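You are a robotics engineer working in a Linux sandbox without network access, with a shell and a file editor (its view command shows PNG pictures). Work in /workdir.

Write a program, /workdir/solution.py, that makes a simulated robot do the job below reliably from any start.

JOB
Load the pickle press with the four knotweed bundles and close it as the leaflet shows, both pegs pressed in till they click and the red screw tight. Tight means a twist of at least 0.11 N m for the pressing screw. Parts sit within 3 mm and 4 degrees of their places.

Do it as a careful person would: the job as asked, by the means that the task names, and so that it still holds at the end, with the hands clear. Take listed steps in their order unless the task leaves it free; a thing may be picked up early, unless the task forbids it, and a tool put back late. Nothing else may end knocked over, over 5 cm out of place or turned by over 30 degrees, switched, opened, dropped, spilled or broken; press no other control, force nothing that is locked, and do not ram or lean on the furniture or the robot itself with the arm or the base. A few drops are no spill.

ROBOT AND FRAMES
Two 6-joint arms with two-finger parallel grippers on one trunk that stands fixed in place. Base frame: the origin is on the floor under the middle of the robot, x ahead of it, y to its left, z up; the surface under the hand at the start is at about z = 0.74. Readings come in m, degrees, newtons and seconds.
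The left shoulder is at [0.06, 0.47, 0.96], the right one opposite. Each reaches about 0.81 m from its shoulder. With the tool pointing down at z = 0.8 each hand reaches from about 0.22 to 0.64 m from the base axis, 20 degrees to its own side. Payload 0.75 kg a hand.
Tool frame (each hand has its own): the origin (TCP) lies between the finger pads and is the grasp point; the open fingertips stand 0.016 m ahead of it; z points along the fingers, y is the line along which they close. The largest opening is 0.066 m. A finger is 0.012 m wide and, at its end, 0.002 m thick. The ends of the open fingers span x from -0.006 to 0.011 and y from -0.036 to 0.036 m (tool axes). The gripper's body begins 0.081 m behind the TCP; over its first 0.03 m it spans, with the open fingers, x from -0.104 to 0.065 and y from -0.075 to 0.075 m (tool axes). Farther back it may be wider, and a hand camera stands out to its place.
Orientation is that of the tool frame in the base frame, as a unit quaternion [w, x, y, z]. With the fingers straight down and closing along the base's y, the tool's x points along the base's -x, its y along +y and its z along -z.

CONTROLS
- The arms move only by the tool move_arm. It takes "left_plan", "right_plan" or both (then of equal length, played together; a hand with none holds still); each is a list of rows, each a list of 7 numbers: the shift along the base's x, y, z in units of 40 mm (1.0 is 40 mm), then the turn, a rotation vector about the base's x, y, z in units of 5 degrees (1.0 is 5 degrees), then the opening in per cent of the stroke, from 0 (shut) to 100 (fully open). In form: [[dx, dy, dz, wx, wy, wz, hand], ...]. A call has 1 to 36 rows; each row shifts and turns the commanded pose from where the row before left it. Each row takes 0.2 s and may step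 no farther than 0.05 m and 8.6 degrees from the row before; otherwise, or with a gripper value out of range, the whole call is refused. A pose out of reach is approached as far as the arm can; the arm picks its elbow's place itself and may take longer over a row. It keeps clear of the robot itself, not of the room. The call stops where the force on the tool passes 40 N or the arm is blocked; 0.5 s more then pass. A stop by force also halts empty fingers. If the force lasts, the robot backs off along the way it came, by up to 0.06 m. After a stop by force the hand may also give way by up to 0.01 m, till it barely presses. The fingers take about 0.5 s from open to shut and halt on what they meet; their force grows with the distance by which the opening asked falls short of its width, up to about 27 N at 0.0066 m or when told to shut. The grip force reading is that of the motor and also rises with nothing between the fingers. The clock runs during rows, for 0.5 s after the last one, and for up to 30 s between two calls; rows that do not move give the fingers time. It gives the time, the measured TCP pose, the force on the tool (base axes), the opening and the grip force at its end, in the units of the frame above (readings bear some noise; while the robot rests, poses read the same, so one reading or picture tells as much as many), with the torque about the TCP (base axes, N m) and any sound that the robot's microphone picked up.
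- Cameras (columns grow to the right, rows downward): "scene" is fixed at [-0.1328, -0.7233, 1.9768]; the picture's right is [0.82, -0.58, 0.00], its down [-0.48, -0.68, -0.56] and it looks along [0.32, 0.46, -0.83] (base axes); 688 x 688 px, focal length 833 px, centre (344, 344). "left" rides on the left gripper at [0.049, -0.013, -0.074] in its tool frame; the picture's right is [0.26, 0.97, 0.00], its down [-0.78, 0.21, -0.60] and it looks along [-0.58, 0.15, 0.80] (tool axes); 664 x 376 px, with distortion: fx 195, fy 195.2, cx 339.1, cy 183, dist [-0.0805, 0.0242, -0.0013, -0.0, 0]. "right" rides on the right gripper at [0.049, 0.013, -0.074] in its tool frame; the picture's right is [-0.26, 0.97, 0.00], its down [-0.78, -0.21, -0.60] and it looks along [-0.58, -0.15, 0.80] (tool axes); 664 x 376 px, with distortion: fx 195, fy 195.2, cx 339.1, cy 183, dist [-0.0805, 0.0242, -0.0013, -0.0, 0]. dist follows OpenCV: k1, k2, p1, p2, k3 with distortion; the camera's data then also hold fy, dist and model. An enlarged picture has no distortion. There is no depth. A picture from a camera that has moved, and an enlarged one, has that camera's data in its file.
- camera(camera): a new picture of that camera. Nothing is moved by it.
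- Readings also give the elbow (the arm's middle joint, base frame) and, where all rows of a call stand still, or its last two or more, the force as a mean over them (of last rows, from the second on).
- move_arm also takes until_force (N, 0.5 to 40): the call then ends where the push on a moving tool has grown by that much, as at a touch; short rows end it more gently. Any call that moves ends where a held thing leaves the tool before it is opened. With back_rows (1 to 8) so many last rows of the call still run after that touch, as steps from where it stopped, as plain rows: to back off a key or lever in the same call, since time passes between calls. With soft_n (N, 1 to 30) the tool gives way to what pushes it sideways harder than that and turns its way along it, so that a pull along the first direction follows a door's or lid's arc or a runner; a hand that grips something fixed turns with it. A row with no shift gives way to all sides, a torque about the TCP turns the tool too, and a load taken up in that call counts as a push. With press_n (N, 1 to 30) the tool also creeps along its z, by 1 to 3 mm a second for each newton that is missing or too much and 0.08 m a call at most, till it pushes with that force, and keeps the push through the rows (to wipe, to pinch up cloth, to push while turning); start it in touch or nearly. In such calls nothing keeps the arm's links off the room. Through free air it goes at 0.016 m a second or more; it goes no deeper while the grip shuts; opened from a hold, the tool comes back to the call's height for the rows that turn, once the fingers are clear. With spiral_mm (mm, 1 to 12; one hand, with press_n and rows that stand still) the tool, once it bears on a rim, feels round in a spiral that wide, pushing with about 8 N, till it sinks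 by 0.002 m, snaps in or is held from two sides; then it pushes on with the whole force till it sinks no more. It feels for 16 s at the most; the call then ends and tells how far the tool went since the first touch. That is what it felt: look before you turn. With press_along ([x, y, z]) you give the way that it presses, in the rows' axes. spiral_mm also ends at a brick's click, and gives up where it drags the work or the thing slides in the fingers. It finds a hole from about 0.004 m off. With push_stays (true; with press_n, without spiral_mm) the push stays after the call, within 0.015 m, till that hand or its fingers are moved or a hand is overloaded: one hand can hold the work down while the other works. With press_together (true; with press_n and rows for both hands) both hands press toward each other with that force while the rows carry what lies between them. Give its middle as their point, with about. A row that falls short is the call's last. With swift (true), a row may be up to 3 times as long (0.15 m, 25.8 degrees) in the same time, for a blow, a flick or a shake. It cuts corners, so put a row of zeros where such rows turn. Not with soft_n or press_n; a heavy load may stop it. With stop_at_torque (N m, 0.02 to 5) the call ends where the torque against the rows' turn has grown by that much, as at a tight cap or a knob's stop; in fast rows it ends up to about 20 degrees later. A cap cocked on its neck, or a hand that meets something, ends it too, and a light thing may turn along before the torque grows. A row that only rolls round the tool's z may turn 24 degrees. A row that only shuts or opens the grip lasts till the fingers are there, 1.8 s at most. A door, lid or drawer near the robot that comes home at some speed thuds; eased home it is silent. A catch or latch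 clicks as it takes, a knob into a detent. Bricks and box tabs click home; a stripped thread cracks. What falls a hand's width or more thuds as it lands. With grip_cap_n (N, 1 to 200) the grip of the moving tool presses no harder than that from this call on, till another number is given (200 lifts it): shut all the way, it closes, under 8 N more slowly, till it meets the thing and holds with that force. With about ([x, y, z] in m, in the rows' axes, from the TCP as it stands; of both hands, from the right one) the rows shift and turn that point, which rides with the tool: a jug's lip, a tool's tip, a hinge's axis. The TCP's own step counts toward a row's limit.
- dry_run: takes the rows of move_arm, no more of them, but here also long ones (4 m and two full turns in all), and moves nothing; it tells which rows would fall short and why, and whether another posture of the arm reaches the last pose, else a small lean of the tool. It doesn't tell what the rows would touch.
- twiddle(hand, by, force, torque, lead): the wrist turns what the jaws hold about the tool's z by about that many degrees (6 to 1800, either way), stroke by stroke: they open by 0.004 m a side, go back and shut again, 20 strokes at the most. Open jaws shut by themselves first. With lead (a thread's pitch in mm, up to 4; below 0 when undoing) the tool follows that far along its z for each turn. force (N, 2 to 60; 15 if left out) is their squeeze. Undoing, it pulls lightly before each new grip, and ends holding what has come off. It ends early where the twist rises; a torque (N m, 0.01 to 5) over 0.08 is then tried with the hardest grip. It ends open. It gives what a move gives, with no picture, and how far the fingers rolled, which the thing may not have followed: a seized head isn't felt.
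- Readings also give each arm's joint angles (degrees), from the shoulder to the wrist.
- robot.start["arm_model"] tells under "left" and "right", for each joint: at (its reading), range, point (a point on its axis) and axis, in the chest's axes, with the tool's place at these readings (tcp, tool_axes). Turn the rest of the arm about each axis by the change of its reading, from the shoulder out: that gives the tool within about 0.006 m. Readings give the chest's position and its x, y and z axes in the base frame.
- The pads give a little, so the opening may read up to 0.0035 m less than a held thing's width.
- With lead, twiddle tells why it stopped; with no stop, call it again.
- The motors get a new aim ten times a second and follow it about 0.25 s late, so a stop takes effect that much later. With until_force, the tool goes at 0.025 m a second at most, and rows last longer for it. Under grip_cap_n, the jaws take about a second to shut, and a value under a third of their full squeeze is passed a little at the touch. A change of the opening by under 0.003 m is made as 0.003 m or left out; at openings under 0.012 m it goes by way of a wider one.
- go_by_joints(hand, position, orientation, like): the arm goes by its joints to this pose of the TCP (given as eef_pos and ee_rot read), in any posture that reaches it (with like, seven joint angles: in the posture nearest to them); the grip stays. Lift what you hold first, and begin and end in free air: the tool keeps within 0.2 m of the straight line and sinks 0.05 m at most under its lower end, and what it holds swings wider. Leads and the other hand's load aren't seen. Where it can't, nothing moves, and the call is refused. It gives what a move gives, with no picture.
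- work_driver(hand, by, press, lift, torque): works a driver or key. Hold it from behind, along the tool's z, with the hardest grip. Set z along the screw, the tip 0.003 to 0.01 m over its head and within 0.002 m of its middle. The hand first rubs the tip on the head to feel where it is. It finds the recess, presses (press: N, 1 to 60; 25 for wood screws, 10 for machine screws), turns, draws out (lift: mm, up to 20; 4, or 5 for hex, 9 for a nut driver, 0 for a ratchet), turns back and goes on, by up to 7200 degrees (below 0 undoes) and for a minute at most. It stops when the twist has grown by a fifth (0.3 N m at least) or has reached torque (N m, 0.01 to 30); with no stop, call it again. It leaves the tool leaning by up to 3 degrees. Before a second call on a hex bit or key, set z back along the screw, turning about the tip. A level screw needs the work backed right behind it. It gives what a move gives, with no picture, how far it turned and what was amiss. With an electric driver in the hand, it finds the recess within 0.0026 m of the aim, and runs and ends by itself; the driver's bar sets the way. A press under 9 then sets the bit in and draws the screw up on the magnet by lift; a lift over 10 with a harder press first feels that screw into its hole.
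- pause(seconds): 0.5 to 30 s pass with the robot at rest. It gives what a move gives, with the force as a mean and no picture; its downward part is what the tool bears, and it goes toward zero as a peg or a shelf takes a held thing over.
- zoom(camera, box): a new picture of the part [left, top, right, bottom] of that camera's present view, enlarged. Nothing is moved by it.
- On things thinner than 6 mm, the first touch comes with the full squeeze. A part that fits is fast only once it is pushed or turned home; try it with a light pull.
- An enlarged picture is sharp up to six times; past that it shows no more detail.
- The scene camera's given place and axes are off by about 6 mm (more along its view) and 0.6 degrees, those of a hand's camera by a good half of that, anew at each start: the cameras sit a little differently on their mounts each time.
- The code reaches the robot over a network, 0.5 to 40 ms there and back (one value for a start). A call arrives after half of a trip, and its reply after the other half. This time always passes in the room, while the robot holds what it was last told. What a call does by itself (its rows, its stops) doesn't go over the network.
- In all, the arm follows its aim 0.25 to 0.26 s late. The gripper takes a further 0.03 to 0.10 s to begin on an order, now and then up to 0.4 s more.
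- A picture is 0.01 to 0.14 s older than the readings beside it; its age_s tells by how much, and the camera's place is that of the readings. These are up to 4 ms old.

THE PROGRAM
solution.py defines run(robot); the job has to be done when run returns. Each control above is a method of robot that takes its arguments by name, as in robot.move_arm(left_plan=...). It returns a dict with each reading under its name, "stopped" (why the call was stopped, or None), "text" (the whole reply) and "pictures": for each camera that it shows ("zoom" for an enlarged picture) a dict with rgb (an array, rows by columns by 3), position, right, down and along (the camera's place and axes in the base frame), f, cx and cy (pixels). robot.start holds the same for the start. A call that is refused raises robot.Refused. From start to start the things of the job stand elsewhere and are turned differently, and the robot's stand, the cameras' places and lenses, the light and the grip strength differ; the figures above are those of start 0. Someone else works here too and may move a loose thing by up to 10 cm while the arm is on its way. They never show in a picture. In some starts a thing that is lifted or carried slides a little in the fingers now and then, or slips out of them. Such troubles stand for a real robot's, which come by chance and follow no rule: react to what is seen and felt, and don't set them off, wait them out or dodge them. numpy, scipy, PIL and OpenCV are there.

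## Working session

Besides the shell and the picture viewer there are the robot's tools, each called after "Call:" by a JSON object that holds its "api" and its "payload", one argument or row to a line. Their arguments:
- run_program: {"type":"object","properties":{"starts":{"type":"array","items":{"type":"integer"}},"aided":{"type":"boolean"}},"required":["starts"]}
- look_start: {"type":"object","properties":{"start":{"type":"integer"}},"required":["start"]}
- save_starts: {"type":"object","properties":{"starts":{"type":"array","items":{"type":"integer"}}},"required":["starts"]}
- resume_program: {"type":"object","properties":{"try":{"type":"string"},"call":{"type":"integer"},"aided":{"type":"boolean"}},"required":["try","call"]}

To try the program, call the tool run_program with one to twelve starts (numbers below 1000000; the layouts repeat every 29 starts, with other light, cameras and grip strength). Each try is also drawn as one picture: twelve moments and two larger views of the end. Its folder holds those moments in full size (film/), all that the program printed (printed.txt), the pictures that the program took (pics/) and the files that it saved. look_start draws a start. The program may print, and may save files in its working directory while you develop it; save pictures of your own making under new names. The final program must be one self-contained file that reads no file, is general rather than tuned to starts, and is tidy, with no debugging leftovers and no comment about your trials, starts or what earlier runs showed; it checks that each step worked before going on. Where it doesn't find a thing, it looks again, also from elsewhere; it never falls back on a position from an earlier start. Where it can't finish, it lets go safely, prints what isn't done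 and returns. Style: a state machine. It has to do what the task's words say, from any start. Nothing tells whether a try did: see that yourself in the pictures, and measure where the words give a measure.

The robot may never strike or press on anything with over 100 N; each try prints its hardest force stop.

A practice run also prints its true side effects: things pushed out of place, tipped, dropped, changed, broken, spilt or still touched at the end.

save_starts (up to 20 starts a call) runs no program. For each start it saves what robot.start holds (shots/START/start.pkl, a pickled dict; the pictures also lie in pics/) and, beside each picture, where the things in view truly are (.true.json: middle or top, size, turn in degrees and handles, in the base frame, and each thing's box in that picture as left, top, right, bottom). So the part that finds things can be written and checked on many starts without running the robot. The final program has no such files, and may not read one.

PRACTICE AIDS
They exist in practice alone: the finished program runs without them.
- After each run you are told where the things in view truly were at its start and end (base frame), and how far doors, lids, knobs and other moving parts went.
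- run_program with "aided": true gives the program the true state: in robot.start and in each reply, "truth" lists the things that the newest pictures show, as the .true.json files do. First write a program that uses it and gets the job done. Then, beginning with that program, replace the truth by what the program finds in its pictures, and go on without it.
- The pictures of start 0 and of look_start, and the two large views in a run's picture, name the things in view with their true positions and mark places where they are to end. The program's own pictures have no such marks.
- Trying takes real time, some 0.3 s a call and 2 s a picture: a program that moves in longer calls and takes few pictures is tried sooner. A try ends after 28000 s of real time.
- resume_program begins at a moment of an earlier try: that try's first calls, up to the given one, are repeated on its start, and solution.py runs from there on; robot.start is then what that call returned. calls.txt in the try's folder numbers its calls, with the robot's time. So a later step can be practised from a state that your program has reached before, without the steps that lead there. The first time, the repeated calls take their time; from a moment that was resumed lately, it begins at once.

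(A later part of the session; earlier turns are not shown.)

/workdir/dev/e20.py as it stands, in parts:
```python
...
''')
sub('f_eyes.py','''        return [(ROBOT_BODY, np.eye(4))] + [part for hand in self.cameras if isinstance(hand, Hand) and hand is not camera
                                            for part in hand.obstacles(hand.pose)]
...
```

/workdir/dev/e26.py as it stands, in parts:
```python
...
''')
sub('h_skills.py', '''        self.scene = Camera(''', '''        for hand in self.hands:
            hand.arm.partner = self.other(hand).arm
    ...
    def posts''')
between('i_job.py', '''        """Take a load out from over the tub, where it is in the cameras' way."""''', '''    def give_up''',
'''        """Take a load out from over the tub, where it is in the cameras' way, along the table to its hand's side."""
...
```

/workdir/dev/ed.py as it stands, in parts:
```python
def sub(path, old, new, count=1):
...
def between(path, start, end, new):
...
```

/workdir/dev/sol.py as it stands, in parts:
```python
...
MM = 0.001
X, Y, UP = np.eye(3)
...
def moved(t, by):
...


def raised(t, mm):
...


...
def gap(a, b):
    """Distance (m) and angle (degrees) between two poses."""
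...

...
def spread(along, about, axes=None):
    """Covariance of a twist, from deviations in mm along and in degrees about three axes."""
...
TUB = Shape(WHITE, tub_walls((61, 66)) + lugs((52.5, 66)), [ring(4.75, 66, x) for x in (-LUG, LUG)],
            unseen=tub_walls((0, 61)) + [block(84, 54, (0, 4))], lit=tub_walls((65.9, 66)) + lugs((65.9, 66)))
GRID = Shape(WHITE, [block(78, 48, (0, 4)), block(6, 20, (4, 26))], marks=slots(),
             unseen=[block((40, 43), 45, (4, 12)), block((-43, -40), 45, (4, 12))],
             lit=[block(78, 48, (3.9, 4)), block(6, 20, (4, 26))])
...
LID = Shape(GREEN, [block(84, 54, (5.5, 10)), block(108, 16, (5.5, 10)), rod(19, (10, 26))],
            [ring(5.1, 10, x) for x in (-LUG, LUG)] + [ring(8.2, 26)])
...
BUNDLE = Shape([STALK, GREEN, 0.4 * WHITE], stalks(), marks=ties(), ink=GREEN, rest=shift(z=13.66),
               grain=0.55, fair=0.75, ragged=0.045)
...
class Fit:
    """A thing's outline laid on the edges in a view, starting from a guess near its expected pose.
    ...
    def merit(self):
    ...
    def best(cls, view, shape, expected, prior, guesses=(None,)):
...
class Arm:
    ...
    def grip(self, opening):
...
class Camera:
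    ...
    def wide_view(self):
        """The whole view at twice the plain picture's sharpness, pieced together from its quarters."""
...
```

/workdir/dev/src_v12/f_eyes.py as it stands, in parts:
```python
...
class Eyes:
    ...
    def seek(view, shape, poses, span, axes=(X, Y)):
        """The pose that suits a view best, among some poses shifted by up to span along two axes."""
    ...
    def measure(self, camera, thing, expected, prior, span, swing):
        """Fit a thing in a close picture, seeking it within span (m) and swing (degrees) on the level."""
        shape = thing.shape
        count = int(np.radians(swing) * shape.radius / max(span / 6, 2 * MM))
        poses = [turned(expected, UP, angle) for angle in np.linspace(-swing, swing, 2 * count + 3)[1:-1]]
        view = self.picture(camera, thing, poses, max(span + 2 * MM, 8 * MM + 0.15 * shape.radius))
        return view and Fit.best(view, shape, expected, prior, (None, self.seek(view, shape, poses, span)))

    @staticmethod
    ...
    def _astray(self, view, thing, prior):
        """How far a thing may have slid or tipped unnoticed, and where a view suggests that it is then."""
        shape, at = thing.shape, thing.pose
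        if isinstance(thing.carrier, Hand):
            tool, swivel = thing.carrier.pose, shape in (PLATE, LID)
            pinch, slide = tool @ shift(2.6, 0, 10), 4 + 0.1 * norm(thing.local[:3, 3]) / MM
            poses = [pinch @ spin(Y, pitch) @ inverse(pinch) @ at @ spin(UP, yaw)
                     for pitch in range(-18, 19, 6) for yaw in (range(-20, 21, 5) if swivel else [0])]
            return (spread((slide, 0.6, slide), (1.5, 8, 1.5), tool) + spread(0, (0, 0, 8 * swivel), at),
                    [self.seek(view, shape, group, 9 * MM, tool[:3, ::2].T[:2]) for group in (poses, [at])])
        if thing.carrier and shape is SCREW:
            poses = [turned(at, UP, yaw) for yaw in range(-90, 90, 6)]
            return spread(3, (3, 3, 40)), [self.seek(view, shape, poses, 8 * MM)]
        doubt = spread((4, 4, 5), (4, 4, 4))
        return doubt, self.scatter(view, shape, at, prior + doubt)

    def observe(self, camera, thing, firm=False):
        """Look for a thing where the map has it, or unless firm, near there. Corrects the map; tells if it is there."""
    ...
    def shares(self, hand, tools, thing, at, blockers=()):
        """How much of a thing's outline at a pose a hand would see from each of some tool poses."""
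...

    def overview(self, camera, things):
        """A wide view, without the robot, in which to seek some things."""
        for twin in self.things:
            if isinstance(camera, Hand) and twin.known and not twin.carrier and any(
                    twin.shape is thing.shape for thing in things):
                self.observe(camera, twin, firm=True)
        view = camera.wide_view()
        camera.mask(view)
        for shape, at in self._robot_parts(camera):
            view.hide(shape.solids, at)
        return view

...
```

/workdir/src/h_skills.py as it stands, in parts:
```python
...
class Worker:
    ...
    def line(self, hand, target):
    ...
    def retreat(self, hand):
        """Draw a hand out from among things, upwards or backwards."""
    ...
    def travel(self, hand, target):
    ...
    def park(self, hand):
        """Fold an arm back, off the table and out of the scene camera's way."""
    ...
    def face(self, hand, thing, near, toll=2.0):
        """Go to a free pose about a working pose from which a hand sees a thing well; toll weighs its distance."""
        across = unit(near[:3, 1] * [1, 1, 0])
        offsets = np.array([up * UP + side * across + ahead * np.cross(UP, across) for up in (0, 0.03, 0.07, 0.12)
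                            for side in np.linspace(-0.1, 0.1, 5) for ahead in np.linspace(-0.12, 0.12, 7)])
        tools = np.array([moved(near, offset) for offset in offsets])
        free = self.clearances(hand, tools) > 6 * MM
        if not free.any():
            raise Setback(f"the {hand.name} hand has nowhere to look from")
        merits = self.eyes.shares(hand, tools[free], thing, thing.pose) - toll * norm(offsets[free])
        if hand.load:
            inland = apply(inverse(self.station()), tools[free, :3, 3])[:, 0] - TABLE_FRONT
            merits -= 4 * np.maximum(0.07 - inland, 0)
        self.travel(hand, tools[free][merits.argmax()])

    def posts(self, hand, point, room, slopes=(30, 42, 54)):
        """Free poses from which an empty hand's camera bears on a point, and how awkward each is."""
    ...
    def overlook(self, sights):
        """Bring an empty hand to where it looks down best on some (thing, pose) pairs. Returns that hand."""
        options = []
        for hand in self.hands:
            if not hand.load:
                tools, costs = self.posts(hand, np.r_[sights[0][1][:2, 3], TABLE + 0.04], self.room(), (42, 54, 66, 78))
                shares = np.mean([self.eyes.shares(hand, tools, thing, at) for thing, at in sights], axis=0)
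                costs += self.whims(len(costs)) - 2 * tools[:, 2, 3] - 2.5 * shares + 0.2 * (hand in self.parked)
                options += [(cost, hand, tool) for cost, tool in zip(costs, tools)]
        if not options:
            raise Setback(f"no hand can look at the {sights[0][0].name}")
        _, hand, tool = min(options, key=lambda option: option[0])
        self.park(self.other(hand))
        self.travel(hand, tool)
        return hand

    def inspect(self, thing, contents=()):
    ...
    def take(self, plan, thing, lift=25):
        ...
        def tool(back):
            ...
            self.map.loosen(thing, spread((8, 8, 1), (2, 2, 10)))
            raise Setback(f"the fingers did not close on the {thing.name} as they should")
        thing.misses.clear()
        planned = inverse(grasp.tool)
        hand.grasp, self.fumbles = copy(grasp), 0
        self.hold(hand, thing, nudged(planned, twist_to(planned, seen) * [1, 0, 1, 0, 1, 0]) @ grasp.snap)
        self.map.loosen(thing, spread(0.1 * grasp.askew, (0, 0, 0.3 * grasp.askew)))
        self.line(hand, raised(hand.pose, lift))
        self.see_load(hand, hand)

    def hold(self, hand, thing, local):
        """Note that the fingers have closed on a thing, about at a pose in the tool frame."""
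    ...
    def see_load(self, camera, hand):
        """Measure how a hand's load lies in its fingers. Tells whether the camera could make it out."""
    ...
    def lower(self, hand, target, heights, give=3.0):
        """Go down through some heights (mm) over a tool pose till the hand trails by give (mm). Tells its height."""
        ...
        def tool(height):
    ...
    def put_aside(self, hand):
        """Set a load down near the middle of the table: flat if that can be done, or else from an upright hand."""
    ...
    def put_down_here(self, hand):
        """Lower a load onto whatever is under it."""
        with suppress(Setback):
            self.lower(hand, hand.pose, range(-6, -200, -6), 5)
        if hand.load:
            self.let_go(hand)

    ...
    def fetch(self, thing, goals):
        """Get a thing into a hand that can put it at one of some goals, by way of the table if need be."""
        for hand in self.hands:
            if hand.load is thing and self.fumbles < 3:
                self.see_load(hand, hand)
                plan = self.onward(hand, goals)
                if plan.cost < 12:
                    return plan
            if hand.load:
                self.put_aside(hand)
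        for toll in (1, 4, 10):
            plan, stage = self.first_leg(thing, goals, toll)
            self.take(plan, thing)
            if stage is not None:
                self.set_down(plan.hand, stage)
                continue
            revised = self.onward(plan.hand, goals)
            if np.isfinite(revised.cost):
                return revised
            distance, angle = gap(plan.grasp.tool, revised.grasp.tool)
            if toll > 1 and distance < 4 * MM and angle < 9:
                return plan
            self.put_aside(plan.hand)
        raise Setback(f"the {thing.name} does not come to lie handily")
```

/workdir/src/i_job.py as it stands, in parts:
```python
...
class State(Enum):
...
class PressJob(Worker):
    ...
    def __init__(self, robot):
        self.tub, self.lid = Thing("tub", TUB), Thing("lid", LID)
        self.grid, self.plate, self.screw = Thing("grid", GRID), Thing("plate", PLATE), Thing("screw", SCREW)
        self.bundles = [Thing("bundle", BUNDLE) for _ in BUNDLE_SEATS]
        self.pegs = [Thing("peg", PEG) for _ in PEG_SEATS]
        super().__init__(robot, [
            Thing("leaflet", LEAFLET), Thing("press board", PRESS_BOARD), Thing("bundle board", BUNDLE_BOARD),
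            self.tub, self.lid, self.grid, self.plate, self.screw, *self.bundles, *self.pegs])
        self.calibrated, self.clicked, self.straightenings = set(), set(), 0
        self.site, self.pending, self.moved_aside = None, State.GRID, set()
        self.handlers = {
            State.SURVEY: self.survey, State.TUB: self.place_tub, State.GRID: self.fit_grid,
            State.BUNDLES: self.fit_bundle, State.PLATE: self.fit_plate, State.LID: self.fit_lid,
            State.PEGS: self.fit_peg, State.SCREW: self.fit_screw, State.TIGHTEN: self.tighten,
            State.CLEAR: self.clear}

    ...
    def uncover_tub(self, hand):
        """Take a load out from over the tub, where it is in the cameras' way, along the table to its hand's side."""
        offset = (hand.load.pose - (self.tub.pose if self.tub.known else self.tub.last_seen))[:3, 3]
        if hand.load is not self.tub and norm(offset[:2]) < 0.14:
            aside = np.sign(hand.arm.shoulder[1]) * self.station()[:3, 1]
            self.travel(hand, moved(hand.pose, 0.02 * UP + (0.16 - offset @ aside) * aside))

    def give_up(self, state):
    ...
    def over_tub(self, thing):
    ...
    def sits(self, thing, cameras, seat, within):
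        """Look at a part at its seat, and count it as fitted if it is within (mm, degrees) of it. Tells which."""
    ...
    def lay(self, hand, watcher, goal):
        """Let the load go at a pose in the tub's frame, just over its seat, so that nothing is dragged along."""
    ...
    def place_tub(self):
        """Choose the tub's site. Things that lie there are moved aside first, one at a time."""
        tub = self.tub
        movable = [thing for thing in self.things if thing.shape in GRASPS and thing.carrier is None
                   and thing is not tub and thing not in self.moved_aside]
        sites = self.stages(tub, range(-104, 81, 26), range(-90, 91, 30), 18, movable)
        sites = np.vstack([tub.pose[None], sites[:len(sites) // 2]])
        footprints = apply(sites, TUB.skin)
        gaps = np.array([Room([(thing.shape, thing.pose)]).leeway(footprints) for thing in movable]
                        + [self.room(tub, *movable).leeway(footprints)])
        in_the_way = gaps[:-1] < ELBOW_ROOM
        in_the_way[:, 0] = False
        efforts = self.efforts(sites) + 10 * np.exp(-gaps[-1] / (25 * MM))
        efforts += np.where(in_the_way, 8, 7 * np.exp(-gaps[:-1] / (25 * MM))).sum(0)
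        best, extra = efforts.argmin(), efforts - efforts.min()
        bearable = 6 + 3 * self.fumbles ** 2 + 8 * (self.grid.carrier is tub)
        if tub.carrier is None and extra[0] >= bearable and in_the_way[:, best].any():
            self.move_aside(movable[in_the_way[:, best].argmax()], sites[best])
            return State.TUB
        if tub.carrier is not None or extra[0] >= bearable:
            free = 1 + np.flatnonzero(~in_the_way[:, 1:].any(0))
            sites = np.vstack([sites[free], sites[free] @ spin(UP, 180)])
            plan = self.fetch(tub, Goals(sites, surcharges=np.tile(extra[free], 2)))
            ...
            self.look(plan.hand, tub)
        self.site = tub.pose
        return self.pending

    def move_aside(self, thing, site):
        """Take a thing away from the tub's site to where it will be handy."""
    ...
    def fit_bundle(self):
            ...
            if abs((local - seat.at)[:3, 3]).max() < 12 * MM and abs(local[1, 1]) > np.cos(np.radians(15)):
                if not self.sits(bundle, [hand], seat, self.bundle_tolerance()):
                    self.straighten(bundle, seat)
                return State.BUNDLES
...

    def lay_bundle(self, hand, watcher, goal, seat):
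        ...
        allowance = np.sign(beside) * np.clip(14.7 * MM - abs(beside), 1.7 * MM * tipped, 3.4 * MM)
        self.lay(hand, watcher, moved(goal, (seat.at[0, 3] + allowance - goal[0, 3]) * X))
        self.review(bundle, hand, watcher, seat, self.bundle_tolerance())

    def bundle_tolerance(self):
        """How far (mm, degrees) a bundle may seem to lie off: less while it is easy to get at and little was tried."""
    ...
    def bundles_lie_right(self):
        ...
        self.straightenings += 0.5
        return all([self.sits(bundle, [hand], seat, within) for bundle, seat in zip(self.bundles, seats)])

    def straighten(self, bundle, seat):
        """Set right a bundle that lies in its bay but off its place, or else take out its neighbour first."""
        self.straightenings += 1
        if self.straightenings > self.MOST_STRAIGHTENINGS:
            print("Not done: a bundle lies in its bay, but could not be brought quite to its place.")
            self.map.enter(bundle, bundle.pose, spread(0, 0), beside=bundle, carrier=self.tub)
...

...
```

```bash
cd /workdir; cp -r src dev/src_v13; cat > dev/e27.py <<'E'
from ed import *
sub('f_eyes.py','''        """Fit a thing in a close picture, seeking it within span (m) and swing (degrees) on the level."""
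''','''        """Fit a thing in a close picture, seeking it within span (m) and swing (degrees) on the level.

        Of two bundles that suit about equally well, the nearer is taken.
        """
''')
sub('f_eyes.py','''        return view and Fit.best(view, shape, expected, prior, (None, self.seek(view, shape, poses, span)))
''','''        if view is None:
            return None
        reaches = [span] + [span / 2] * (shape is BUNDLE and span > 0.025)
        fits = [Fit.best(view, shape, expected, prior, (None, self.seek(view, shape, poses, far))) for far in reaches]
        return max(fits, key=lambda fit: fit.merit() - 0.01 * fit.surprise ** 2)
''')
sub('f_eyes.py','''            return (spread((slide, 0.6, slide), (1.5, 8, 1.5), tool) + spread(0, (0, 0, 8 * swivel), at),
                    [self.seek(view, shape, group, 9 * MM, tool[:3, ::2].T[:2]) for group in (poses, [at])])
''','''            groups = [poses, [at]] + [[raised(tipped, -14) for tipped in poses]] * (shape is BUNDLE)
            return (spread((slide, 0.6, slide), (1.5, 8, 1.5), tool) + spread(0, (0, 0, 8 * swivel), at),
                    [self.seek(view, shape, group, 9 * MM, tool[:3, ::2].T[:2]) for group in groups])
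''')
between('f_eyes.py','    def overview(self','        view = camera.wide_view()','''    def tell_twins(self, hand, things):
        """Bring a hand's camera into step with what is known and looks like some things, by way of a landmark."""
        loose = [other for other in self.things if other.known and not other.carrier]
        twins = [other for other in loose if any(other.shape is thing.shape for thing in things)]
        landmarks = [other for other in loose if twins and other.shape in (TUB, LID, GRID)
                     and gap(other.pose, hand.pose)[0] < 0.33
                     and self.shares(hand, [hand.pose], other, other.pose)[0] > 0.6]
        for other in sorted(landmarks, key=lambda other: gap(other.pose, twins[0].pose)[0])[:1] + twins:
            self.observe(hand, other, firm=True)

    def overview(self, camera, things):
        """A wide view, without the robot, in which to seek some things."""
        if isinstance(camera, Hand):
            self.tell_twins(camera, things)
''')
sub('h_skills.py','''            if hand.load is thing and self.fumbles < 3:
                self.see_load(hand, hand)
''','''            if hand.load is thing and self.fumbles < 3 and self.see_load(hand, hand):
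''')
sub('h_skills.py','''        self.see_load(hand, hand)
        if self.lower(hand, tool(0), (8, 4, 0, -3, -6, -9, -12), (5, 5, 3, 3, 3, 3, 3)) > 5 + len(self.blocked_spots):
''','''        soonest = (5 if self.see_load(hand, hand) else 20) + len(self.blocked_spots)
        if self.lower(hand, tool(0), (8, 4, 0, -3, -6, -9, -12), (5, 5, 3, 3, 3, 3, 3)) > soonest:
''')
sub('h_skills.py','''        self.park(self.other(hand))
        self.retreat(hand)
        hand.arm.grip(grasp.opening)
''','''        if hand.load:
            self.put_aside(hand)
        self.park(self.other(hand))
        self.retreat(hand)
        hand.arm.grip(grasp.opening)
''')
sub('i_job.py','''        """Take a load out from over the tub, where it is in the cameras' way, along the table to its hand's side."""
''','''        """Take a load out from over the tub, where it is in the cameras' way: up, as it may hang low, and aside."""
''')
sub('i_job.py','''            self.travel(hand, moved(hand.pose, 0.02 * UP + (0.16 - offset @ aside) * aside))
''','''            with suppress(Setback):
                self.line(hand, raised(hand.pose, 25))
            self.travel(hand, moved(hand.pose, 0.01 * UP + (0.16 - offset @ aside) * aside))
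''')
sub('i_job.py','''        self.site = tub.pose
        return self.pending
''','''        self.site = tub.pose
        may_have_shifted = self.pending is State.PLATE and not self.over_tub(self.plate)
        return State.BUNDLES if may_have_shifted else self.pending
''')
sub('i_job.py','''        self.calibrated, self.clicked, self.straightenings = set(), set(), 0
''','''        self.calibrated, self.clicked, self.crooked, self.straightenings = set(), set(), set(), 0
''')
sub('i_job.py','''                if not self.sits(bundle, [hand], seat, self.bundle_tolerance()):
''','''                within = self.bundle_tolerance() * (0.6 if bundle in self.crooked else 1)
                if not self.sits(bundle, [hand], seat, within):
''')
sub('i_job.py','''        self.lay(hand, watcher, moved(goal, (seat.at[0, 3] + allowance - goal[0, 3]) * X))
''','''        self.crooked.discard(bundle)
        self.lay(hand, watcher, moved(goal, (seat.at[0, 3] + allowance - goal[0, 3]) * X))
''')
sub('i_job.py','''        return all([self.sits(bundle, [hand], seat, within) for bundle, seat in zip(self.bundles, seats)])
''','''        self.crooked = {bundle for bundle, at in zip(self.bundles, seats) if not self.sits(bundle, [hand], at, within)}
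        return not self.crooked
''')
sub('i_job.py','''        self.straightenings += 1
        if self.straightenings > self.MOST''','''        self.straightenings += 1
        self.crooked.add(bundle)
        if self.straightenings > self.MOST''')
E
cat dev/ed.py; cd dev; python3 e27.py; cd ..; python3 dev/build.py; awk 'length>120' src/*.py; sed -n 283,300p src/i_job.py
```

```text
def sub(path, old, new, count=1):
    p='/workdir/src/'+path; s=open(p).read()
    assert s.count(old)>=1, ('missing', path, old[:60])
    assert count!=1 or s.count(old)==1, ('many', path, old[:60])
    open(p,'w').write(s.replace(old,new))
def between(path, start, end, new):
    p='/workdir/src/'+path; s=open(p).read()
    i=s.index(start); j=s.index(end,i+1) if end else len(s)
    open(p,'w').write(s[:i]+new+s[j:])
            raise Setback(f"the {thing.name} does not sit in its place")

    def lay(self, hand, watcher, goal):
        """Let the load go at a pose in the tub's frame, just over its seat, so that nothing is dragged along."""
        marks = hand.load.shape.bounds
        for _ in range(3):
            self.settle(hand, self.over(hand, goal, 8), self.over(hand, goal, 0), within=0.8 * MM, tries=3)
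            self.map.loosen(self.tub, spread((0.5, 0.5, 0), (0, 0, 0.3)))
            self.sight(hand, watcher)
            misses = (apply(self.in_tub(hand.load), marks) - apply(goal, marks)) / MM
            if abs(misses.mean(0) * [1, 1, 0.4]).max() < 0.8 and abs(misses[:, :2]).max() < 1.8:
                break
        else:
            if norm(misses.mean(0)[:2]) > 2.3 and self.fumbles < 3:
                raise Setback(f"the {hand.load.name} does not come to its place")
        self.let_go(hand)

    def fit_flat(self, thing, seat):
```

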